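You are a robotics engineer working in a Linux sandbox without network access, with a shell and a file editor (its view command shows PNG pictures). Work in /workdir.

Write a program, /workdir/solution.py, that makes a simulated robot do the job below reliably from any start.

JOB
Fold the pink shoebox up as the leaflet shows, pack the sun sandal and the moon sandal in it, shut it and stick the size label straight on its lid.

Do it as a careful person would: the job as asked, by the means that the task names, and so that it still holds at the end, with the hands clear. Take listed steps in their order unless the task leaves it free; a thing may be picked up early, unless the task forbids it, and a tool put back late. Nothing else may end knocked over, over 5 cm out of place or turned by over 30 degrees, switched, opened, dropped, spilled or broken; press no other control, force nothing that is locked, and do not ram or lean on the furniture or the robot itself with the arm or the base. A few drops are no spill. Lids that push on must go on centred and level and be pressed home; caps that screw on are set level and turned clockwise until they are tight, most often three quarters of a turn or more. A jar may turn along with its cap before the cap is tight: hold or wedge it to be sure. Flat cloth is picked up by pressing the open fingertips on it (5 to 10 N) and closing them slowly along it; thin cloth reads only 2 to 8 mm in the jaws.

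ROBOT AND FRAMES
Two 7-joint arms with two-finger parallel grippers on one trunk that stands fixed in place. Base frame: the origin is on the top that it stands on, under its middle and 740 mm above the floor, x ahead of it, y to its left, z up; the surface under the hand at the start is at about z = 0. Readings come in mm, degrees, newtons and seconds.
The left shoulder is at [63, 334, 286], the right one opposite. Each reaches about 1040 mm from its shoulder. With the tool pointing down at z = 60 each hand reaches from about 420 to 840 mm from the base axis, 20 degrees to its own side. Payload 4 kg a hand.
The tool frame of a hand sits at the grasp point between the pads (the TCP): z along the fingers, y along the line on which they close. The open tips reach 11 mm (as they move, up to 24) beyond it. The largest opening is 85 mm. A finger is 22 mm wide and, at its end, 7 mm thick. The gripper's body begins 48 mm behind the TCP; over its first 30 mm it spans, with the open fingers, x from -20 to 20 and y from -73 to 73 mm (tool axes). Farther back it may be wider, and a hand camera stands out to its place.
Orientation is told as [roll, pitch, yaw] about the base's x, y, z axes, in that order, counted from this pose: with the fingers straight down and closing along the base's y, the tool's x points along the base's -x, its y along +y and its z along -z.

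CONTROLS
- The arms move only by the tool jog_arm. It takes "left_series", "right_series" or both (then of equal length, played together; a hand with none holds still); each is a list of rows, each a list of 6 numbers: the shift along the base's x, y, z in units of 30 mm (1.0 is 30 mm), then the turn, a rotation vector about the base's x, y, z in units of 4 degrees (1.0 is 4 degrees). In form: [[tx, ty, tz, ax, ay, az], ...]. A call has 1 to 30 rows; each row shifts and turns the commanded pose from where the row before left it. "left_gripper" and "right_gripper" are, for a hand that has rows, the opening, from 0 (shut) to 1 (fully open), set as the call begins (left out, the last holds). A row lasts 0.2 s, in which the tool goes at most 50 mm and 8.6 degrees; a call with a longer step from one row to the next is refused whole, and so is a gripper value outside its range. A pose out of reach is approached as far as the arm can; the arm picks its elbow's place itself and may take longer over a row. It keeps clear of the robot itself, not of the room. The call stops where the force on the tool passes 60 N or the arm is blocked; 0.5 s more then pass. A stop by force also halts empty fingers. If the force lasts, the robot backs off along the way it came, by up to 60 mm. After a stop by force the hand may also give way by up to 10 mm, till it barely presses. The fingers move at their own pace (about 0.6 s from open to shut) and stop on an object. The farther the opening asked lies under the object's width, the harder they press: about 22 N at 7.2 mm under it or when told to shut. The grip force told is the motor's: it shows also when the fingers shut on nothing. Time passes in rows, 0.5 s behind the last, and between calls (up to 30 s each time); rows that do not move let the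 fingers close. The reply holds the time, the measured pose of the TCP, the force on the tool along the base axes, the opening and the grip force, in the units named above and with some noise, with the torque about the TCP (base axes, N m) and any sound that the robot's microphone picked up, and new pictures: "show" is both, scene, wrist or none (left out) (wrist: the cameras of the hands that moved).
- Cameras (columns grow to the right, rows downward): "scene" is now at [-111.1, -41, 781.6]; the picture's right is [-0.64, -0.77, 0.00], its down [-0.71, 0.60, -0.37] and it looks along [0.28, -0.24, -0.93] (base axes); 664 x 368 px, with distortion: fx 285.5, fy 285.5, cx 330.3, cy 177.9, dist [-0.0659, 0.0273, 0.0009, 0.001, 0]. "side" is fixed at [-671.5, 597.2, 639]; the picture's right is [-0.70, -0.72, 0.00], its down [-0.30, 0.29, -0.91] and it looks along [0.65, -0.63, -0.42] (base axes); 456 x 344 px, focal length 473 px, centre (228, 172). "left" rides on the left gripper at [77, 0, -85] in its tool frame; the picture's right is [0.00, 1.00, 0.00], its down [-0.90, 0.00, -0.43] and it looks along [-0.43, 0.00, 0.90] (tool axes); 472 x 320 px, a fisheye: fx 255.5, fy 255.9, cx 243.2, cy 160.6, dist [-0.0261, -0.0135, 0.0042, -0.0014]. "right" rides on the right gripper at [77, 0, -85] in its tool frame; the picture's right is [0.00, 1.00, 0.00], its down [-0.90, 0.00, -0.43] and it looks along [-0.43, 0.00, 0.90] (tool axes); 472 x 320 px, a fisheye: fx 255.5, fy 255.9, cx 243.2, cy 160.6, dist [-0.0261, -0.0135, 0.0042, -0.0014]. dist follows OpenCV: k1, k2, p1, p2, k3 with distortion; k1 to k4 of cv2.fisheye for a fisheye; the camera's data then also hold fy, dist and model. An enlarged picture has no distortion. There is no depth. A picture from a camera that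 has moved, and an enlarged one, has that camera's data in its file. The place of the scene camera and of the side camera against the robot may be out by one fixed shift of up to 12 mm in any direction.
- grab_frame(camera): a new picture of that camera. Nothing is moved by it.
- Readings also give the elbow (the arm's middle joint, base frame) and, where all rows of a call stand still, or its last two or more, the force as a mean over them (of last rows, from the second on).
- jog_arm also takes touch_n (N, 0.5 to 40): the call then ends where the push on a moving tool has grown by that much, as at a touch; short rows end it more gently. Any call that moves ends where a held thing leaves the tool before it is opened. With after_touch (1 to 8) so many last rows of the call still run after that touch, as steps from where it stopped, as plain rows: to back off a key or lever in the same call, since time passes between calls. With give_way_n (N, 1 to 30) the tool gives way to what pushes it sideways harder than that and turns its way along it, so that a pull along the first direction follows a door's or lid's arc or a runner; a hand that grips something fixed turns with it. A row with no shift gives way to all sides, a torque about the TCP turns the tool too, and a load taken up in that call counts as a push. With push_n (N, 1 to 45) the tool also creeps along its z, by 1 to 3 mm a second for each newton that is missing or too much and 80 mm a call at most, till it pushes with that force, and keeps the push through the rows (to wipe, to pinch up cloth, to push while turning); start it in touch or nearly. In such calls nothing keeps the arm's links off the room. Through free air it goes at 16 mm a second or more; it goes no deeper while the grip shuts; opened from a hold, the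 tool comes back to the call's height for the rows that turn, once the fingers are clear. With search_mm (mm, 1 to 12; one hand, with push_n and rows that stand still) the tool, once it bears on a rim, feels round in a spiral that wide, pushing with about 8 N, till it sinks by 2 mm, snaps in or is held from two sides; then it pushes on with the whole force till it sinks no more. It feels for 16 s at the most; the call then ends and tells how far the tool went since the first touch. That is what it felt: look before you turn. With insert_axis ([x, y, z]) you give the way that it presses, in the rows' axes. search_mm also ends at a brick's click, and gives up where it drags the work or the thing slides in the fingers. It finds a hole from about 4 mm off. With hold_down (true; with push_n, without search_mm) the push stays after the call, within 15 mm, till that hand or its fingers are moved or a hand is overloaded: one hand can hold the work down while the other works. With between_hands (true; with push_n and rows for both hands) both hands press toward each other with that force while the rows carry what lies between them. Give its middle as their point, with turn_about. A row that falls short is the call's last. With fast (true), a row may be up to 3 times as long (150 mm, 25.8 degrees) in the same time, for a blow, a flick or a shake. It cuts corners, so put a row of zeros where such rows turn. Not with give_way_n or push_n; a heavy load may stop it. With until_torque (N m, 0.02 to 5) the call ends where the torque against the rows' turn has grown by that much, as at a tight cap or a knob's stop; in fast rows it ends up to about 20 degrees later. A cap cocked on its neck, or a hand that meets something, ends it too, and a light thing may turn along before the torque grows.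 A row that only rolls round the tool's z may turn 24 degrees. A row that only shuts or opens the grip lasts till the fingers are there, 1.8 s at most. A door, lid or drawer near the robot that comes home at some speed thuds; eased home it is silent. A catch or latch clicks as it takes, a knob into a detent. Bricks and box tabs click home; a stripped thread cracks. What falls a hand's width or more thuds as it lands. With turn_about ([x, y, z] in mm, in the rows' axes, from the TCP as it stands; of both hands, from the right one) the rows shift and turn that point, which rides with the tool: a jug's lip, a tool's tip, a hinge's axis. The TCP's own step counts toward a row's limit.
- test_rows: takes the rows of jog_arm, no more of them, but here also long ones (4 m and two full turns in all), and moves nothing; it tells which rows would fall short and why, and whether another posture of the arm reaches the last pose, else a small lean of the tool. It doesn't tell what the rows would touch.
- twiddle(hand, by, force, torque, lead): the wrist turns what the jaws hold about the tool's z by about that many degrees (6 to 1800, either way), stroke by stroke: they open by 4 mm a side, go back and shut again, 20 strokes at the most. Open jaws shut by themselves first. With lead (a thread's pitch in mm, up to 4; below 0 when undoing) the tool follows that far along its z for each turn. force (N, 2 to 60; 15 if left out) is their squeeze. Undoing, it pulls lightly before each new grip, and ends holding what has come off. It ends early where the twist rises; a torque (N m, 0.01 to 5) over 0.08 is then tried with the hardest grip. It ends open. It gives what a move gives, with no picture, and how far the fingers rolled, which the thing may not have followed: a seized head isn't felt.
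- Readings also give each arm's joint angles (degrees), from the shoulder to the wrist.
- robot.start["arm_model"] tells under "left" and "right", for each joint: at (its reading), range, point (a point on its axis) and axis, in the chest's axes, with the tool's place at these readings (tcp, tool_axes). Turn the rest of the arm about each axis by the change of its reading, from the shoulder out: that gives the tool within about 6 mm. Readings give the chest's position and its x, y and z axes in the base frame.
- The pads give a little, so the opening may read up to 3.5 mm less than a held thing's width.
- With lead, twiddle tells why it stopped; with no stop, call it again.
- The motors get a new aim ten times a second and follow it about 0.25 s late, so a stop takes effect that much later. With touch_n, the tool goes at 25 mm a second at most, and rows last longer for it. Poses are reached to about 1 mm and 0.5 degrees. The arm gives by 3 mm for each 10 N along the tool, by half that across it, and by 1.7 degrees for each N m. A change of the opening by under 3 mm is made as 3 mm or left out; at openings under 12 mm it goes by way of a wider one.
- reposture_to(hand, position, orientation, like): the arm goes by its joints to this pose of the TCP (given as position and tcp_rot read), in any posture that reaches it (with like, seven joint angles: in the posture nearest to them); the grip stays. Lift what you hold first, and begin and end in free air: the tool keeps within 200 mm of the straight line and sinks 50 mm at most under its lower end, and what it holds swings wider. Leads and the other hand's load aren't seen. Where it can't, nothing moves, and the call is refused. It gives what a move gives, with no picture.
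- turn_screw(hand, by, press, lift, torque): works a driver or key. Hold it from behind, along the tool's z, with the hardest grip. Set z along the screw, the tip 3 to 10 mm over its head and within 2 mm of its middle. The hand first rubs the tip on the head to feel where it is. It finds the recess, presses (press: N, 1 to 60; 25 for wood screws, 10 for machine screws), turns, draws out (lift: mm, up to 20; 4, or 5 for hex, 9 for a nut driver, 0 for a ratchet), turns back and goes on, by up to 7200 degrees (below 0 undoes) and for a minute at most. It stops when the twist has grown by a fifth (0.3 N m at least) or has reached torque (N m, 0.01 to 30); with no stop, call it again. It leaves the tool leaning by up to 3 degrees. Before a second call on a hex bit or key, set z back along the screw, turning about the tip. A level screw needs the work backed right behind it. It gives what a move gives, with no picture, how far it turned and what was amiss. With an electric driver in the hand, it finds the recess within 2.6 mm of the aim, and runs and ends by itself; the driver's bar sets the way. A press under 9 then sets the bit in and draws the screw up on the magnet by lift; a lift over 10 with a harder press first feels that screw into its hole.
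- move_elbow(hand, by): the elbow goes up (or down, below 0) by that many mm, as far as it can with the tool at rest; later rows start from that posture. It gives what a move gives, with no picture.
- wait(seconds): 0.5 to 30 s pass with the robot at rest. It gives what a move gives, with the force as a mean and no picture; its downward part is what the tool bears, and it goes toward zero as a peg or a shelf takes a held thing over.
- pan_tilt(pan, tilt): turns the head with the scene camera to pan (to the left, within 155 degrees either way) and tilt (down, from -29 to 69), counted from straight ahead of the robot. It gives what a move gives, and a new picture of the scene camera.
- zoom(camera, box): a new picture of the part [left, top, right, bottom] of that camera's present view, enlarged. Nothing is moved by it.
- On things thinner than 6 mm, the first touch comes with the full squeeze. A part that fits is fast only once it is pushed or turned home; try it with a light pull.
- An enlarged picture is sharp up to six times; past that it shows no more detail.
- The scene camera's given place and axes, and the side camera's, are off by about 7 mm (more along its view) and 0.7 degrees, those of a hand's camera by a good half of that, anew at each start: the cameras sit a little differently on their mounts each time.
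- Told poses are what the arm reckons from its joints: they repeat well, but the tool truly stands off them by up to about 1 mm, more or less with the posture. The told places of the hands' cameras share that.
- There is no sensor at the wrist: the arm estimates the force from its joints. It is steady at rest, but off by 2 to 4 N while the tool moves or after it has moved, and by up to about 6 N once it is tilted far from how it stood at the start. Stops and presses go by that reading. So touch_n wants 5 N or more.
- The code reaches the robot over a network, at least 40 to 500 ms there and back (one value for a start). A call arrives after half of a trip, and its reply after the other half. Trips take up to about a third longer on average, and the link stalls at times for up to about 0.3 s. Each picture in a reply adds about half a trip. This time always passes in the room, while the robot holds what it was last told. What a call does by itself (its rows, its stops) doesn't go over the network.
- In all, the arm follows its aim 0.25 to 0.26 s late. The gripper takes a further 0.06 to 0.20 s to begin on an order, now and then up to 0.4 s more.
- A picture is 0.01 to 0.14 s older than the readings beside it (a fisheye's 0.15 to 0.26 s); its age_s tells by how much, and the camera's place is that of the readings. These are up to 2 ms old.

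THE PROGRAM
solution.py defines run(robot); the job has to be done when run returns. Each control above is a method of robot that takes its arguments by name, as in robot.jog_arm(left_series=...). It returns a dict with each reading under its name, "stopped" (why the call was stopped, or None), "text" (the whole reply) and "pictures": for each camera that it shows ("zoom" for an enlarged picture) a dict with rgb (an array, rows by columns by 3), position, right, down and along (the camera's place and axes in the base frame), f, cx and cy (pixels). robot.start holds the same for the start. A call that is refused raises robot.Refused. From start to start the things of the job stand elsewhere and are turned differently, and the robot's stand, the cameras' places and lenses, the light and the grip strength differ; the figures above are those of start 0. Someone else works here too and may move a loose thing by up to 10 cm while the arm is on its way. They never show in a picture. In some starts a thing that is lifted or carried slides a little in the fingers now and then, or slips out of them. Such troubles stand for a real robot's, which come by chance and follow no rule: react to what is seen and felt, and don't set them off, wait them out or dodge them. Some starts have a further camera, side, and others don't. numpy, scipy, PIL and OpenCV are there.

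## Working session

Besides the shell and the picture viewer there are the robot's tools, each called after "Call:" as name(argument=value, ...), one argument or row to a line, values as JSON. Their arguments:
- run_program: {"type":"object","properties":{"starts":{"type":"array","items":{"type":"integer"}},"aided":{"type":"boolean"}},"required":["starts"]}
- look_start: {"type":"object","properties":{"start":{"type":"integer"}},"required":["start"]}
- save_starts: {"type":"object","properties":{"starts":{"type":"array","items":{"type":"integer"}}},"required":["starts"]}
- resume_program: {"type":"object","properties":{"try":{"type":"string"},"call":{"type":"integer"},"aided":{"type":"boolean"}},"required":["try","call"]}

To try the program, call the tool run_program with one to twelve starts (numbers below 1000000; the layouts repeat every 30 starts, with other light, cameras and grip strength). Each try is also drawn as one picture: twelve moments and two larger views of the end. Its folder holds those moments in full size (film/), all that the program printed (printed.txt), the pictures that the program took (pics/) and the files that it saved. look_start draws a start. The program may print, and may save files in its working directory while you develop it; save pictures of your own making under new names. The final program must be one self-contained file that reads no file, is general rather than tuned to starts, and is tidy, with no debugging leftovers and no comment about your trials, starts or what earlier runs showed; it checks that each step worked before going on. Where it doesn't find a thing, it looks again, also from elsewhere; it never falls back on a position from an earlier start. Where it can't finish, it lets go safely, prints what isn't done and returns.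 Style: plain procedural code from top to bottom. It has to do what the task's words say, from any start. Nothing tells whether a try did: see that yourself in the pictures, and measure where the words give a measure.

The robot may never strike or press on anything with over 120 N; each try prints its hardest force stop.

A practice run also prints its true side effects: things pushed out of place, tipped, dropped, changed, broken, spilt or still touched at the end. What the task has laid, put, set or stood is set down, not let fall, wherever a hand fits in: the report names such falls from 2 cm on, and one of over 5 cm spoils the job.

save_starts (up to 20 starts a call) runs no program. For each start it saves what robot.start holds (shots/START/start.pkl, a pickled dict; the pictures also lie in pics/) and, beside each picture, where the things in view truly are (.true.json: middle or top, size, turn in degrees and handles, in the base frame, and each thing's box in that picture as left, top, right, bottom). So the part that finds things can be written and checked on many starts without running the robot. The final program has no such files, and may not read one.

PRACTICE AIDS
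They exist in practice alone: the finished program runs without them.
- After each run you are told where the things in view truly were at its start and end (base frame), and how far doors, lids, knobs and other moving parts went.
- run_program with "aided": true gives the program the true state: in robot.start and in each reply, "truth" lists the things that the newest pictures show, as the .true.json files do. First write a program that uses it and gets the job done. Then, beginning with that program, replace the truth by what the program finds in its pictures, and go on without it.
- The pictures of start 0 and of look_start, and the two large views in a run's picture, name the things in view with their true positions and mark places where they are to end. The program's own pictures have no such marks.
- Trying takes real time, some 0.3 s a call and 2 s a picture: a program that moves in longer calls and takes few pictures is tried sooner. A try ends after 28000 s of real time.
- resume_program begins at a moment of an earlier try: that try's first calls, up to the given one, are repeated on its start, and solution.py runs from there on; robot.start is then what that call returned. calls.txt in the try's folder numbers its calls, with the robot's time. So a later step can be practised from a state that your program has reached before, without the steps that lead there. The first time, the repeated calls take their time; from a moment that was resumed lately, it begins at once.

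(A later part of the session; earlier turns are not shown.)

View /workdir/pics/a.png

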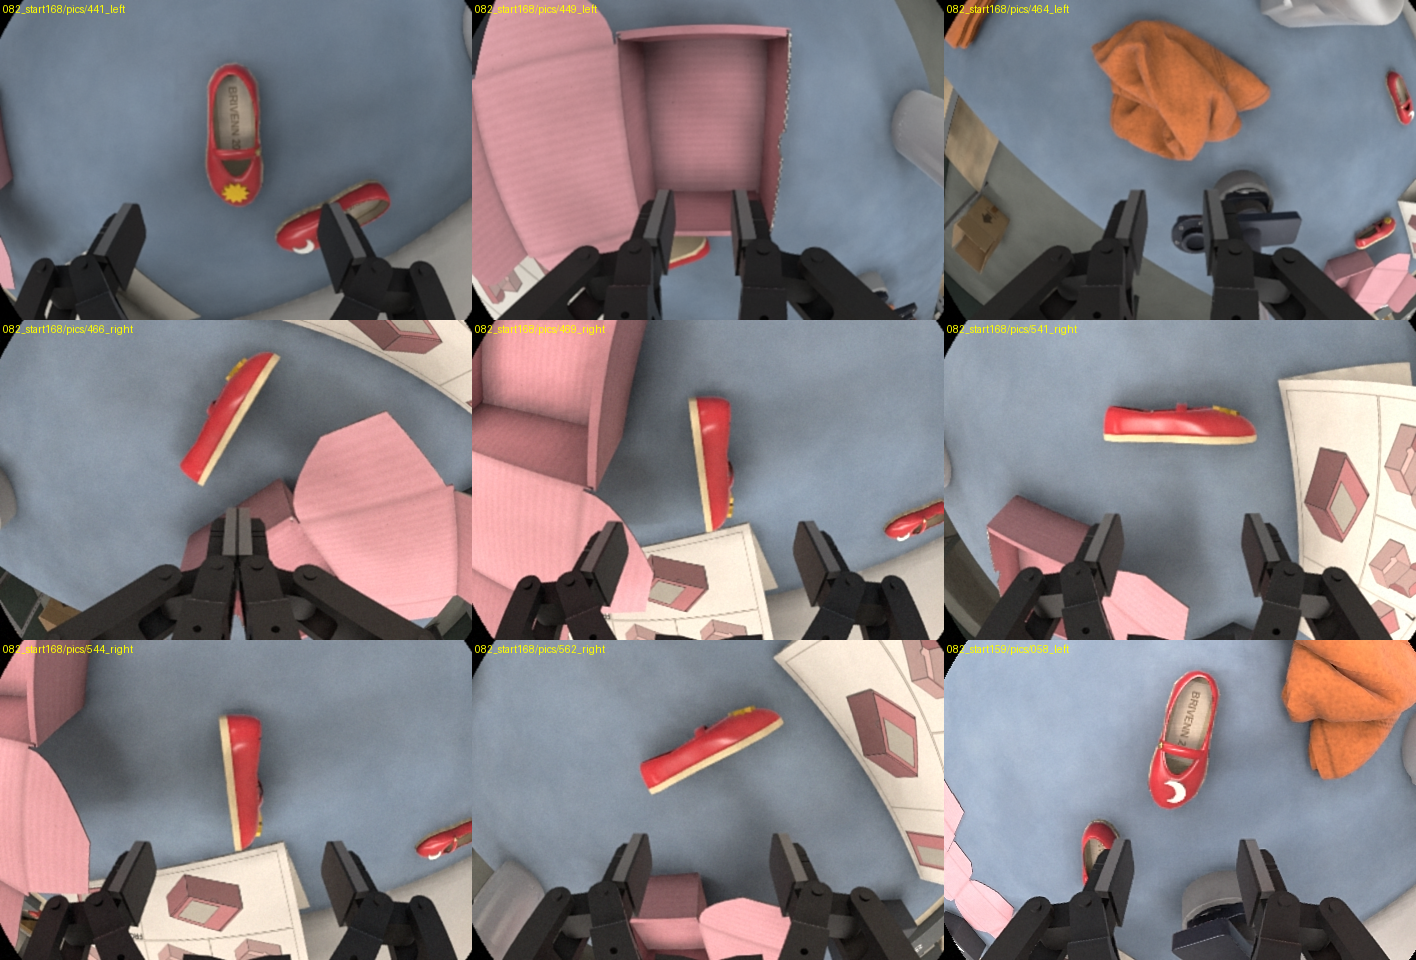

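```bash
cd /workdir && wc -l src/*.py && cat src/e_pack.py
```

```text
   188 src/a_geo.py
   410 src/b_arm.py
   205 src/c_fit.py
   179 src/c_look.py
   295 src/c_see.py
   416 src/d_fold.py
   252 src/d_place.py
   144 src/e_pack.py
   175 src/e_shift.py
   155 src/f_label.py
    98 src/g_main.py
  2517 total
# ---------------------------------------------------------------- the sandals

SANDAL_BALLS = np.array([(x, 0, 14, 25) for x in (-42, -14, 14, 42)], float)


def packed(name):
    u, v, _ = place(inverse(WORLD['box']), WORLD['things'][name][0])
    return WORLD['folds'][name] or WORLD['folds']['outer', -1] > 80 and abs(u) < 95 and abs(v) < 70


def take_ways(leans=(0, 15, -15, 30, -30, 45, -45), rolls=(0,), spots=(0,)):
    """Ways to take a sandal across its waist, in its own frame."""
    ways = []
    for spin, lean, roll, x in itertools.product((0, 180), leans, rolls, spots):
        axes = turn(X, roll) @ turn(Y, lean) @ turn(Z, spin) @ DOWN
        grip = tip_at(vec(x, 0, 9 + 8 * sin(abs(lean)) + 14 * sin(abs(roll))), axes, 43)
        ways.append(way([backed(grip, 90), grip, shifted(grip, 70 * Z)], 62, abs(lean) / 3 + abs(roll) + abs(x) / 2,
                        grip=grip, upright=abs(lean) < 20 and roll == x == 0, tag=(spin, lean, roll, x)))
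    return ways


def takes_of(name, card):
    """The best grips in which a hand can take a sandal from where it lies; odd ones are tried in a tight corner."""
    takes = []
    for ways in (take_ways(), take_ways(spots=(20, -20)) + take_ways(rolls=(12, -12), spots=(0, 20, -20))):
        for hand in HANDS:
            aside, best = [rest['balls'] for rest in rests(OTHER[hand])], {}
            for found in without([name], options, hand, ways, WORLD['things'][name], card):
                if id(found['grip']) not in best and any(gap_between(balls, found['balls']) > 18 for balls in aside):
                    best[id(found['grip'])] = {**found, 'hands': (hand,)}
            takes += best.values()
        if any(take['cost'] < 30 for take in takes):
            break
    return sorted(takes, key=lambda take: take['cost'] - 40 * take['upright'])[:20]


def put_ways(takes, spots, height):
    """Ways to set a sandal down at one of some spots, each a pose and a cost."""
    return [way([shifted(pose, height * spot[1][:, 2]), pose], 52, cost + take['cost'], take['hands'],
                take=take, spot=spot, tag=take['tag'])
            for take in takes for spot, cost in spots for pose in [compose(spot, take['grip'])]]


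def set_down(hand, puts, in_box):
    """Set the held sandal down in one of some ways. Returns where, or None if it was lost on the way."""
    put = line_up(puts) if in_box else get_ready(pairings(puts))[0]
    frame = WORLD['box'] if in_box else ORIGIN
    above, below = (compose(frame, pose) for pose in put['poses'])
    if reading(hand, 'opening') < 32:
        return None
    move(hand, [above, blend(above, below, 0.35)], 15)
    move(hand, [below], 5, touch_n=12)
    if tool_pose(hand)[0][2] > below[0][2] + 28 and reading(hand, 'opening') > 32:
        move(hand, [above], 15)
        raise RuntimeError('something is in the way of the sandal')
    WORLD['load'][hand] = NOTHING
    set_opening(hand, float(reading(hand, 'opening')) + 9)
    move(hand, [above], 10)
    return compose(frame, put['spot'])


def carry(name, found, in_box):
    """Take a sandal and set it down in one of some ways, or else where it was. Returns whether it got there."""
    take, start = found[0][1]['take'], WORLD['things'][name]
    hand = get_ready(without([name], pairings, [take], None, start))[0]['hand']
    set_opening(hand, 85)
    if not glance(name, hand) or strayed(WORLD['things'][name], start, SANDAL) > 20:
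        return False
    start = WORLD['things'][name]
    above, grip, lifted = (compose(start, pose) for pose in take['poses'])
    if not (move(hand, [above, backed(grip, 35)], 15, 62) or move(hand, [grip], 5, touch_n=15)):
        set_opening(hand, 28)
        pause(0.5)
    if not 34 < reading(hand, 'opening') < 52:
        move(hand, [WORLD['aim'][hand]] * 4 + [above], 15, 62)
        return False
    del WORLD['solids'][name]
    WORLD['load'][hand] = np.c_[place(inverse(take['grip']), SANDAL_BALLS[:, :3]), SANDAL_BALLS[:, 3]]
    move(hand, [lifted], 15)
    try:
        spot = set_down(hand, [put for _, put, _ in found if put['take'] is take], in_box)
    except RuntimeError:
        spot = None
        set_down(hand, put_ways([take], [(start, 0)], 70), False)
    WORLD['load'][hand] = NOTHING
    note_thing(name, spot or start)
    return bool(spot)


def lay_aside(name, busy):
    """Carry a sandal to a free spot on the table, away from some balls."""
    points, uprights = at_height(SANDAL, 20), take_ways([0])
    for _ in range(4):
        takes, spots = takes_of(name, box_solids()), table_spots(6000)
        ends = np.array_split(spread_over(spots, SANDAL_BALLS[::3, :3]), 20)
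        gaps = np.concatenate([gap_between((some, 25), busy) for some in ends])
        room = room_at(spots, points)
        spots, gaps, room = (values[(gaps > 15) & (room > 20)] for values in (spots, gaps, room))
        costs = rough_costs({'ways': takes, 'holds': None}, spots) + np.maximum(0, 110 - gaps) / 4 + np.maximum(0, 50 - room)
        for hand in HANDS:
            costs += np.minimum(12, rough_costs({'ways': [{**w, 'hands': (hand,)} for w in uprights], 'holds': None}, spots))
        costs += apart(spots * (1, 1, 0), np.array([WORLD['box'][0], WORLD['things'][name][0]])).sum(1) / 25
        _, found = best_of(spots, costs, lambda spot: pairings(put_ways(takes, [(level_pose(*spot, 1), 0)], 70)), 2)
        if not found:
            return
        carry(name, found, False)
        seek(name)
        if gap_between((place(WORLD['things'][name], SANDAL_BALLS[::3, :3]), 25), busy) > 5:
            return


def pack_job(name):
    """The first sandal is set down in the middle, the second on its inner edge in the lane that is left."""
    bed = (vec(0, 0, 5), np.eye(3)) if name == SANDALS[0] else (vec(0, -23, 11), turn(X, -16))
    beds = [(compose(bed, level_pose(0, 0, yaw)), 0) for yaw in (0, 180)]
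    takes = takes_of(name, box_solids())
    uprights = [take for take in takes or takes_of(name, []) if take['upright']]
    return {**job_of(put_ways(uprights, beds, 130), None, {name: 1}, set(PANELS) - set(LID)), 'do': pack, 'barred': not takes}


def pack(task, found):
    """Carry a sandal into the box, or first to where a hand can take it from straight above."""
    name = task[1]
    if not found:
        lay_aside(name, (place(WORLD['box'], box_points([{}])) * (1, 1, 0), 30))
    elif not carry(name, found, True):
        seek(name)
    WORLD['folds'][name] = packed(name)


def nudge_job():
    """The fingers spread between the front wall and the first sandal, which moves it over to the back wall."""
    ways = []
    for spin, tilt in itertools.product((0, 180), (0, 12, -12, 24, -24)):
        shut = tip_at(vec(0, -43, 14 + 11 * sin(abs(tilt))), turn(X, -17) @ turn(Y, tilt) @ turn(Z, spin) @ DOWN)
        legs = [leg([backed(shut, 110), backed(shut, 40)], 15, opening=0), leg([shut], 5, limit=15)]
        legs += [leg([shut], opening=opening) for opening in (20, 34, 45, 20)] + [leg([backed(shut, 110)])]
        ways.append(stroke([legs], abs(tilt) / 3, tag=(spin, tilt)))
    return {**job_of(ways, None, {'nudged': 1}, set(PANELS) - set(LID)), 'do': nudge}


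def nudge(task, found):
    perform(task, found)
    glance(SANDALS[0], found[0][1]['hand'])
```

```bash
cd /workdir && cat src/c_see.py src/c_look.py
```

```text
# ---------------------------------------------------------------- pictures

MAST_BALLS = np.array([(0, 0, 25, 62), (40, 0, 95, 45), (-20, 0, 95, 45), (-80, 0, 95, 45)]
                      + [(-5 - 0.21 * z, 0, 100 + z, 32) for z in range(30, 640, 30)], float)


def lens(picture, local):
    """Pixels of points that are given along the camera's right, down and line of sight."""
    x, y, z = np.moveaxis(local, -1, 0)
    radius, k = np.hypot(x, y) + 1e-9, picture.get('dist')
    angle = np.arctan2(radius, z)
    if picture.get('model') == 'fisheye':
        near = np.minimum(angle, 1.3) ** 2
        scale = angle * (1 + near * (k[0] + near * (k[1] + near * (k[2] + near * k[3])))) / radius
        x, y = x * scale, y * scale
    else:
        scale = np.tan(np.minimum(angle, 1.1)) / radius
        x, y = x * scale, y * scale
        if k is not None:
            r2 = x * x + y * y
            scale = 1 + r2 * (k[0] + r2 * (k[1] + r2 * k[4]))
            x, y = (x * scale + 2 * k[2] * x * y + k[3] * (r2 + 2 * x * x),
                    y * scale + k[2] * (r2 + 2 * y * y) + 2 * k[3] * x * y)
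    return np.stack([picture['f'] * x + picture['cx'], picture.get('fy', picture['f']) * y + picture['cy']], -1)


def project(picture, points):
    return lens(picture, (np.asarray(points, float) - picture['pose'][0]) @ picture['pose'][1])


def rays(picture, pixels):
    """The directions in which these pixels look."""
    matrix = np.array([(picture['f'], 0, picture['cx']), (0, picture.get('fy', picture['f']), picture['cy']), (0, 0, 1)])
    flat = np.asarray(pixels, float).reshape(-1, 1, 2)
    undistort = cv2.fisheye.undistortPoints if picture.get('model') == 'fisheye' else cv2.undistortPoints
    flat = undistort(flat, matrix, np.array(picture.get('dist', [0] * 4), float))[:, 0]
    local = at_height(flat, 1)
    return ((local / np.linalg.norm(local, axis=1)[:, None]) @ picture['pose'][1].T).reshape(np.shape(pixels)[:-1] + (3,))


def pick(image, pixels):
    """The image's values at any array of pixels, zero outside it."""
    flat = np.clip(pixels, -9, 2000).reshape(-1, 2).astype(np.float32)
    rows = np.resize(flat, (len(flat) // 512 + 1, 512, 2))
    values = cv2.remap(image.astype(np.float32, copy=False), rows, None, cv2.INTER_LINEAR)
    return values.reshape((-1,) + image.shape[2:])[:len(flat)].reshape(pixels.shape[:-1] + image.shape[2:])


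def hidden_parts(picture):
    """Which pixels look past the robot itself, and which look toward the leaflet."""
    height, width = picture['rgb'].shape[:2]
    sights = rays(picture, np.stack(np.meshgrid(np.arange(1.5, width, 4), np.arange(1.5, height, 4)), -1))
    balls = [arm_balls(hand, reading(hand, 'joint angles'), float(reading(hand, 'opening'))) for hand in HANDS]
    centres = np.vstack([centres for centres, _ in balls] + [MAST_BALLS[:, :3]]) - picture['pose'][0]
    radii = np.concatenate([1.2 * radii + 2 for _, radii in balls] + [MAST_BALLS[:, 3]])
    squares = np.sum(centres ** 2, 1) - radii ** 2
    clear = np.all(sights @ centres[squares > 0].T < np.sqrt(squares[squares > 0]), -1)
    clear &= sights @ picture['pose'][1][:, 2] > 0.55
    printed = np.zeros_like(clear)
    for face in WORLD['poster']:
        corners = face - picture['pose'][0]
        printed |= np.abs(np.sign(sights @ np.cross(corners, np.roll(corners, -1, 0)).T).sum(-1)) == 4
    return [cv2.resize(np.float32(mask), (width, height)) > 0.9 for mask in (clear, printed)]


def along_edges(corners, count):
    """Points at even steps along each edge of a polygon."""
    shares = np.arange(count)[:, None] / count
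    return (corners[:, None] + shares * (np.roll(corners, -1, 0) - corners)[:, None]).reshape(-1, corners.shape[1])


def developed(picture, camera):
    """A picture with its camera's pose and what its pixels show by their colour."""
    axes = np.c_[picture['right'], picture['down'], picture['along']]
    picture = {**picture, 'camera': camera, 'told': (np.array(picture['position'], float), axes)}
    picture['pose'] = mounted(picture, WORLD['mounts'][camera])
    smooth = cv2.GaussianBlur(picture['rgb'].astype(np.float32), (0, 0), 0.7) + 4
    red, blue = np.log(smooth[..., 0] / smooth[..., 1]), np.log(smooth[..., 2] / smooth[..., 1])
    light, (clear, printed) = smooth.mean(-1), hidden_parts(picture)
    cool = cv2.GaussianBlur(blue - red, (0, 0), 1)
    bluish = clear & (cool > 0.08) & (light > 60) & (blue > 0)
    if camera not in WORLD['tints'] and bluish.mean() > 0.08:
        WORLD['tints'][camera] = np.median(red[bluish]) + 0.1, np.median(blue[bluish]) - 0.09
    tint = WORLD['tints'].get(camera, (0, 0))
    red, blue, cool = red - tint[0], blue - tint[1], cool + tint[0] - tint[1]
    table = clear & (cool > 0.11) & (blue > 0.03) & (light > 45)
    usual = np.median(light[table]) if table.mean() > 0.02 else 125
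    plain = clear & ~printed
    grey = plain & (np.abs(red) < 0.15) & (np.abs(blue) < 0.15)
    picture.update(clear=clear, printed=printed, light=light, rosy=np.clip(red, -0.1, 0.4), shade=np.log(light),
                   table=table & (light > 0.7 * usual) & (light < 1.45 * usual),
                   pink=(red > np.interp(smooth[..., 0], (240, 256), (0.15, 0.07)))
                   & (red < 0.6) & (blue > -0.09) & (light > 45),
                   red=plain & (red > 0.56) & (blue > -0.22) & (light > 25),
                   yellow=clear & (red < 0.45) & (blue < -0.25 - red),
                   white=grey & (light > 1.3 * usual), dark=grey & (light < 0.82 * usual))
    mark_card(picture, red, (cool > 0.13) & (blue > 0.035) & (light > 50))
    return picture


def mark_card(picture, red, blue):
    """Note how much each pixel speaks for or against card, and where an edge of the card would show."""
    pink, clear = picture['pink'], picture['clear']
    usual = np.median(picture['light'][pink & clear]) if (pink & clear).any() else 200
    pink = np.uint8(pink & (clear | (red > 0.22) & (picture['light'] > 0.5 * usual)))
    labels, _ = ndimage.label(cv2.morphologyEx(pink, cv2.MORPH_OPEN, np.ones((3, 3))))
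    real = np.bincount(labels.ravel(), ~picture['printed'].ravel()) > 0.3 * np.bincount(labels.ravel()) + 30
    pink = real[labels] & (labels > 0)
    sandal = cv2.dilate(np.uint8(picture['red'] & (red > 0.65) | picture['yellow']), np.ones((7, 7)))
    unknown = cv2.morphologyEx(np.uint8(~pink & ~blue & (~clear | picture['pink'])), cv2.MORPH_OPEN, np.ones((5, 5))) | sandal
    picture['card'] = np.float32(np.where(unknown, 0, np.where(pink, 1, np.where(blue, -1, -0.4))))
    picture['sharp'] = np.float32(cv2.dilate(unknown, np.ones((7, 7)), borderType=cv2.BORDER_CONSTANT, borderValue=1) == 0)


def mounted(picture, mount):
    """The camera's pose if it sits on its mount by this shift and turn off the told one."""
    return compose(picture['told'], (mount[:3], Rotation.from_rotvec(np.radians(mount[3:])).as_matrix()))


# ---------------------------------------------------------------- the room

def patch(middle, half, cell):
    """A square grid of points round a middle, rows along y and columns along x."""
    steps = np.arange(-half, half + cell / 2, cell)
    return middle + np.stack(np.meshgrid(steps, steps, [0]), -1)[:, :, 0]


CELL = 5.0
GRID = patch(vec(150, 0, 0), 1350, CELL)
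SANDALS = ('sun sandal', 'moon sandal')
SANDAL = np.array([(s * x, s * y) for s in (1, -1) for x, y in
                   ((63, 6), (55, 16), (30, 22), (-30, 22), (-55, 16), (-63, 6))], float)
LABEL, FEEDER_TOP = rectangle(-46, 46, -46, 46), 75.5


def cell_of(points, grid=GRID):
    """Where points lie in a chart, as column and row."""
    return (np.asarray(points)[..., :2] - grid[0, 0, :2]) / (grid[0, 1, 0] - grid[0, 0, 0])


def chart(pictures, names, grid=GRID):
    """For each name and each point of a grid, the share of the pictures seeing the point that show this there."""
    sums = 0
    for picture in pictures:
        pixels, sharpness = project(picture, grid), picture['f'] ** 2 / np.sum((grid - picture['pose'][0]) ** 2, -1)
        sums += sharpness * np.array([pick(picture[name] * picture['clear'], pixels) for name in ('clear',) + names])
    return sums[1:] / np.maximum(sums[0], 0.01)


def covered(outlines, pose=ORIGIN, grid=GRID):
    """The cells of a grid that lie under some outlines."""
    mask = np.zeros(grid.shape[:2], np.uint8)
    for outline in outlines:
        corners = cell_of(place(pose, at_height(outline, 0)), grid)
        cv2.fillPoly(mask, [np.round(16 * corners).astype(np.int32)], 1, shift=4)
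    return mask > 0


def best_match(grid, parts, yaws):
    """The level pose in which parts, each some outlines and a chart of gains, gather the most, and that sum."""
    cell = grid[0, 1, 0] - grid[0, 0, 0]
    size = max(np.linalg.norm(outline, axis=1).max() for outlines, _ in parts for outline in outlines)
    stamp, best = patch(np.zeros(3), cell * np.ceil(size / cell), cell), (ORIGIN, -np.inf)
    for yaw in yaws:
        sums = sum(cv2.filter2D(np.float32(gains), -1, np.float32(covered(outlines, level_pose(0, 0, yaw), stamp)),
                                borderType=cv2.BORDER_CONSTANT) for outlines, gains in parts) * cell ** 2
        if sums.max() > best[1]:
            best = (grid.reshape(-1, 3)[np.argmax(sums)], turn(Z, yaw)), sums.max()
    return best


def disc(radius):
    return cv2.getStructuringElement(cv2.MORPH_ELLIPSE, (2 * int(radius / CELL) + 1,) * 2)


def opened(mask, radius):
    return cv2.morphologyEx(mask.astype(np.uint8), cv2.MORPH_OPEN, disc(radius)) > 0


def grown(mask, radius):
    return cv2.dilate(mask.astype(np.uint8), disc(radius)) > 0


def best_stretch(places, gains):
    """The interval of places over which the gains add up to the most."""
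    sums = np.r_[0, np.cumsum(np.bincount(((places - places.min()) / CELL).astype(int), gains))]
    end = np.argmax(sums - np.minimum.accumulate(sums))
    return places.min() + CELL * np.array([np.argmin(sums[:end + 1]), end])


def find_table(top, seen):
    """The table's middle, with x along its length, and its half length and half depth."""
    labels, _ = ndimage.label(opened(top, 15))
    cells = GRID[(np.bincount(labels.ravel()) > 1500)[labels] & (labels > 0)]
    if not len(cells):
        raise RuntimeError('the table is not to be seen')
    _, sizes, yaw = cv2.minAreaRect(cells[:, :2].astype(np.float32))
    axes = turn(Z, yaw + 90 * (sizes[0] < sizes[1]))
    local, gains = GRID @ axes, np.where(top, 1, -0.3 * seen)
    spans = [np.percentile(cells @ axes[:, 0], (0, 100)), None]
    for i in (1, 0, 1):
        inside = (local[..., 1 - i] > spans[1 - i][0]) & (local[..., 1 - i] < spans[1 - i][1])
        spans[i] = best_stretch(local[inside, i], gains[inside])
    return (axes @ vec(*np.mean(spans, 1), 0), axes), *np.diff(spans)[:, 0] / 2


def map_room(pictures):
    """Find the table, the leaflet at its back, the walls round it and all else that lies on it."""
    seen, blue, pink, light = chart(pictures, ('clear', 'table', 'pink', 'light'))
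    seen, top = seen > 0.5, (blue > 0.6 / len(pictures)) | opened(pink > 0.3, 65)
    table, length, depth = find_table(top, seen)
    outline = rectangle(-length, length, -depth, depth)
    gains = np.where(covered([outline], table) & ~top, seen, -1.0)
    foot = rectangle(-212, 212, -97, 97)
    leaflet, _ = best_match(GRID, [([foot], gains), ([rectangle(-212, 212, -170, -97)], top)],
                            yaw_of(table) + np.r_[-21:22:3, 159:202:3])
    hem = covered([rectangle(-200, 200, -135, -97)], leaflet)
    leaflet = compose(leaflet, level_pose(0, -38 * np.mean(seen[hem] & (blue + pink < 0.5)[hem]), 0))
    table = compose(table, level_pose(0, 0, 180 * (place(inverse(table), leaflet[0])[1] < 0)))
    solids = WORLD['solids']
    solids['leaflet'] = prism(compose(leaflet, (0 * X, np.c_[Y, Z, X])), [(-100, 0), (400, 0), (400, 275), (0, 275)], -225, 225)
    WORLD['poster'] = [place(leaflet, [(-235, y, 0), (235, y, 0), (235, 0, 285), (-235, 0, 285)]) for y in (-100, 100)]
    solids['wall'] = prism(table, rectangle(-3000, 3000, depth, 3000), -700, 2000)
    solids['aisle'] = prism(table, rectangle(-3000, 3000, -3000, -depth - 450), -700, 2000)
    for end in (1, -1):
        beyond = light[seen & covered([rectangle(length + 40, length + 300, -depth + 50, depth) * (end, 1)], table)]
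        low = len(beyond) > 500 and np.percentile(beyond, 15) < 0.6 * np.percentile(beyond, 90)
        solids['end', end] = prism(table, rectangle(length + 300 * low, 3000, -3000, 3000) * (end, 1), -700, 2000)
        solids['next table', end] = prism(table, rectangle(length, 3000, -depth, 3000) * (end, 1), -700, 90)
    WORLD['table'] = prism(table, outline, -1000, 1000)
    WORLD['bare'] = top | np.any([np.linalg.norm(GRID - foot * (1, 1, 0), axis=-1) < 110
                                  for foot in (vec(20, 0, 0), vec(-70, 0, 0), *SHOULDER.values())], 0)
    mark_bare(grown(covered([foot], leaflet), 15))


def mark_bare(cells):
    """Note cells as free of clutter, and for every cell how far off the nearest clutter is."""
    WORLD['bare'] |= cells
    clutter = opened(covered([WORLD['table']['outline']], WORLD['table']['pose']) & ~WORLD['bare'], 15)
    WORLD['elbow room'] = CELL * np.minimum(cv2.distanceTransform(np.uint8(~clutter), cv2.DIST_L2, 5), 200)


def find_blank(pictures):
    grid = GRID[::2, ::2]
    seen, pink = chart(pictures, ('clear', 'pink'), grid)
    pose, area = best_match(grid, [([panel[3] for panel in PANELS.values()], 2 * pink - seen)], range(0, 360, 3))
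    return pose if area > 40000 else None


def find_sandals(pictures, grid=GRID):
    """Up to two sandals in a grid: each one's pose and the area of yellow on it."""
    red, yellow, blue, pink = chart(pictures, ('red', 'yellow', 'table', 'pink'), grid + 14 * Z)
    gains, found = np.where(distance_to(WORLD['table'], grid) < 0, red + yellow - 0.5 * (blue + pink), 0), []
    for _ in SANDALS:
        pose, _ = best_match(grid, [([SANDAL], gains)], range(0, 180, 10))
        pose, area = best_match(grid, [([SANDAL], gains)], yaw_of(pose) + np.arange(-6, 7, 2))
        if area > 600:
            under = covered([SANDAL], pose, grid)
            found.append((pose, yellow[under].mean()))
            gains[under] = -0.5
    return found


def trued(picture, pose):
    """The label's pose, turned to the direction that its edges and its print have in a picture."""
    for _ in range(3):
        light = pick(picture['light'], project(picture, place(pose, patch(np.zeros(3), 56, 1))))
        slopes = ndimage.gaussian_filter(light, 2.5, (0, 1)) + 1j * ndimage.gaussian_filter(light, 2.5, (1, 0))
        pose = compose(pose, level_pose(0, 0, np.clip(np.angle(np.sum(slopes ** 4), True) / 4, -1.5, 1.5)))
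    return pose


def find_label(pictures, grid=GRID):
    """The label on its feeder: a white square with the feeder's dark top behind it."""
    white, dark, blue = chart(pictures, ('white', 'dark', 'table'), grid + FEEDER_TOP * Z)
    white, dark = np.where(distance_to(WORLD['table'], grid) < 0, [white, dark], 0)
    parts = [([LABEL], 2 * white - blue), ([1.5 * LABEL], -white), ([rectangle(-58, 58, 48, 94)], dark - blue)]
    pose, _ = best_match(grid, parts, range(0, 360, 10))
    pose, _ = best_match(grid, parts, yaw_of(pose) + np.arange(-6, 7, 2))
    return trued(pictures[-1], shifted(pose, FEEDER_TOP * Z)) if white[covered([LABEL], pose, grid)].mean() > 0.25 else None


def find_sheet(picture, frame):
    """The label where it lies within a little of a pose, in that pose's plane, or None."""
    grid = patch(np.zeros(3), 85, 1)
    light, rosy = (pick(picture[name], project(picture, place(frame, grid))) for name in ('light', 'rosy'))
    within = covered([LABEL], ORIGIN, grid)
    paper = np.percentile(light[within], 85)
    tinge = min(0.1, np.median(rosy[within & (light >= paper)]))
    white = cv2.morphologyEx(np.float32((light > 0.85 * paper) & (rosy < tinge + 0.07)), cv2.MORPH_CLOSE, np.ones((17, 17)))
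    parts = [([LABEL], 2 * white), ([1.15 * LABEL], -white)]
    pose, _ = best_match(grid, parts, range(-30, 31, 3))
    pose, area = best_match(grid, parts, yaw_of(pose) + np.arange(-2, 2.1, 0.5))
    ink = np.mean(light[covered([0.85 * LABEL], pose, grid)] < 0.7 * paper)
    return compose(frame, pose) if area > 4800 and ink > 0.08 else None
# ---------------------------------------------------------------- looking

EYE, GAZE, NECK = vec(77, 0, -85), vec(-0.2, 0, 0.98), vec(-155, 0, 830)
NOTHING = np.zeros((0, 4))


def hand_picture(hand):
    return developed(note(WORLD['robot'].grab_frame(camera=hand))['pictures'][hand], hand)


def head_picture(pan, tilt):
    reply = note(WORLD['robot'].pan_tilt(pan=float(np.clip(pan, -110, 110)), tilt=float(min(tilt, 69))))
    WORLD['head view'] = developed(reply['pictures']['scene'], 'scene')
    return WORLD['head view']


def close_up(points):
    """An enlarged picture of some points from the head, which turns to them if it has to."""
    view, off = WORLD['head view'], points.mean(0) - NECK
    size = np.array(view['rgb'].shape[1::-1])
    if np.any(np.abs(project(view, points) - size / 2) > size / 2 - 10):
        view = head_picture(heading(off), heading((np.hypot(*off[:2]), -off[2])))
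    pixels = np.clip(project(view, points), 12, size - 12)
    box = np.r_[pixels.min(0) - 12, pixels.max(0) + 12].astype(int)
    return developed(note(WORLD['robot'].zoom(camera='scene', box=box.tolist()))['pictures']['zoom'], 'scene')


def look_ways(target, distance, hands=HANDS, used=()):
    """Ways to point a hand's camera down at a target, if possible turned otherwise than in some used pictures."""
    ways = []
    for spin, tilt, lean in itertools.product(range(0, 360, 30), (0, 20, -20), (0, 25, -25)):
        axes = turn(Z, spin) @ turn(Y, tilt) @ turn(X, lean) @ DOWN
        alike = sum(max(0, 0.5 + axes[:, 1] @ picture['pose'][1][:, 0]) for picture in used)
        pose = target - axes @ (EYE + distance * GAZE), axes
        ways.append(way([pose], 85, (abs(tilt) + abs(lean)) / 4 + 60 * alike, hands, False))
    return ways


def look_over(target, distance, hands=HANDS, used=()):
    """A list with a picture of a target from a hand above it; it is empty if no hand gets there."""
    for share in (1, 1.3, 0.75):
        try:
            hand = get_ready(pairings(look_ways(target, share * distance, hands, used)))[0]['hand']
        except RuntimeError:
            continue
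        picture = hand_picture(hand)
        mark_bare(chart([picture], ('table',))[0] > 0.9)
        return [picture]
    return []


def note_thing(name, pose):
    WORLD['things'][name] = pose
    WORLD['solids'].pop(name, None)
    if name == 'size label':
        WORLD['solids'][name] = prism(pose, rectangle(-60, 60, -46, 96), -FEEDER_TOP, 0)
    elif not packed(name):
        WORLD['solids'][name] = prism(pose, SANDAL, 0, 28)
    if name in WORLD['solids']:
        mark_bare(grown(covered([WORLD['solids'][name]['outline']], pose), 25 if name in SANDALS else 55))


def find(name, pictures, grid):
    """The pose of a thing that the pictures show on a grid, or None."""
    if name in SANDALS:
        middle = grid[len(grid) // 2, len(grid) // 2]
        last = WORLD['things'][name][0] if name in WORLD['things'] else np.inf
        whole = [pose for pose, yellow in find_sandals(pictures, grid)
                 if ((yellow > 0.012) == (name == 'sun sandal') or np.linalg.norm(pose[0] - last) < 15)
                 and np.abs(place(pose, at_height(SANDAL, 0)) - middle).max() < middle[0] - grid[0, 0, 0] - 8]
        return min(whole, key=lambda pose: np.linalg.norm(pose[0] - middle), default=None)
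    return find_label(pictures, grid) if name == 'size label' else find_blank(pictures)


def glance(name, hand):
    """Whether a hand's camera, from where it is, finds a thing near its last place."""
    pose = find(name, [hand_picture(hand)], patch(WORLD['things'][name][0] * (1, 1, 0), 170, 2))
    if pose and name in SANDALS and pose[1][:, 0] @ WORLD['things'][name][1][:, 0] < 0:
        pose = compose(pose, level_pose(0, 0, 180))
    if pose:
        note_thing(name, pose)
    return bool(pose)


def least_known(pictures, tried):
    """The middle of the largest part of the table within reach that no hand's camera has seen, and its area."""
    reach = np.min([np.linalg.norm(GRID - SHOULDER[hand], axis=-1) for hand in HANDS], 0) < 900
    unknown = reach & (distance_to(WORLD['table'], GRID) < 0) & ~WORLD['bare']
    close = [picture for picture in pictures if picture['camera'] in HANDS]
    if close:
        unknown &= chart(close, ('clear',))[0] < 0.5
    areas = cv2.blur(np.float32(unknown), (50, 50)) * 250 ** 2
    for point in tried:
        areas[np.linalg.norm(GRID - point, axis=-1) < 200] = -1
    return GRID.reshape(-1, 3)[np.argmax(areas)], areas.max()


def search(name, pictures):
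    """Find a thing in these pictures, or in more that are added to them, and take a close look at it."""
    tried = []
    for _ in range(10):
        guess = find(name, pictures, GRID)
        if guess and all(np.linalg.norm(guess[0] - point) > 40 for point in tried):
            tried.append(guess[0])
            close = look_over(place(guess, 90 * Y), 340) if name == 'shoebox' else look_over(guess[0], 230)
            pictures += close
            pose = close and find(name, close, patch(guess[0] * (1, 1, 0), 170, 2))
            if pose:
                return pose
        else:
            tried.append(least_known(pictures, tried)[0])
            pictures += look_over(tried[-1], 380)
    raise RuntimeError(f'the {name} is not to be found')


def seek(name):
    """Find a thing again, from above its last place or anywhere."""
    last = WORLD['things'][name][0]
    pictures = look_over(last, 230)
    pose = pictures and find(name, pictures, patch(last * (1, 1, 0), 170, 2))
    if not pose or np.linalg.norm(pose[0] - last) > 40:
        pose = search(name, pictures + [head_picture(pan, 62) for pan in (-90, 0, 90)])
    note_thing(name, pose)


def survey():
    """Map the room, find the things of the job and set the hands' cameras true on the flat blank."""
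    pictures = [head_picture(pan, 62) for pan in (0, -55, -110, 55, 110)]
    pictures += [hand_picture(hand) for hand in HANDS]
    map_room(pictures)
    WORLD['box'] = search('shoebox', pictures)
    views = pictures[-1:]
    for hand in 2 * HANDS:
        used = [view for view in views if view['camera'] == hand]
        if len(used) < 2:
            views += look_over(place(WORLD['box'], 90 * Y), 340, (hand,), used)
    pictures += views[1:]
    fit_blank(views)
    for name in ('size label',) + SANDALS:
        note_thing(name, search(name, pictures))
    pictures += [head_picture(pan, 69) for pan in (90, 0, -90)]
    tried = []
    for _ in range(4):
        map_room(pictures)
        mark_bare(grown(covered([panel[3] for panel in PANELS.values()], WORLD['box']), 25))
        for name, pose in WORLD['things'].items():
            note_thing(name, pose)
        point, area = least_known(pictures, tried)
        if area < 12000 or len(tried) == 3:
            break
        tried.append(point)
        pictures += look_over(point, 380)


def look_at_box(expected=None, doubt=4.0):
    """Fit the box to new pictures, starting from what is expected of it. Returns how far off that it stands,
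    or infinity if the hands had to leave their places for a better look."""
    before, earlier = WORLD['box'], dict(WORLD['folds'])
    WORLD['folds'].update(expected or {})
    points = place(before, box_points([{}]))
    pictures = [hand_picture(hand) for hand in HANDS] + [close_up(points)]
    if fit_box(pictures, earlier, doubt):
        return strayed(WORLD['box'], before, PANELS['base'][3])
    pictures, otherwise = [], {**earlier, 'lid': 48, 'tuck': 54} if earlier['lid'] > 58 else earlier
    for _ in range(3):
        pictures += look_over(points.mean(0), 380, HANDS, pictures)
        if len(pictures) > 1 and fit_box(pictures, otherwise, 70):
            return np.inf
    WORLD['folds'] = earlier
    raise RuntimeError('the box cannot be made out')


def look_round():
    """See afresh where the box and the loose things are, and how much of the table round them is bare."""
    taken = WORLD['peel'] or WORLD['folds']['labelled']
    for name in [name for name in SANDALS if not packed(name)] + ['size label'] * (not taken):
        look_over(place(WORLD['things'][name], (*WORLD['random'].normal((0, -80), 80), 0)), 340)
        seek(name)
    look_at_box(doubt=30)
```

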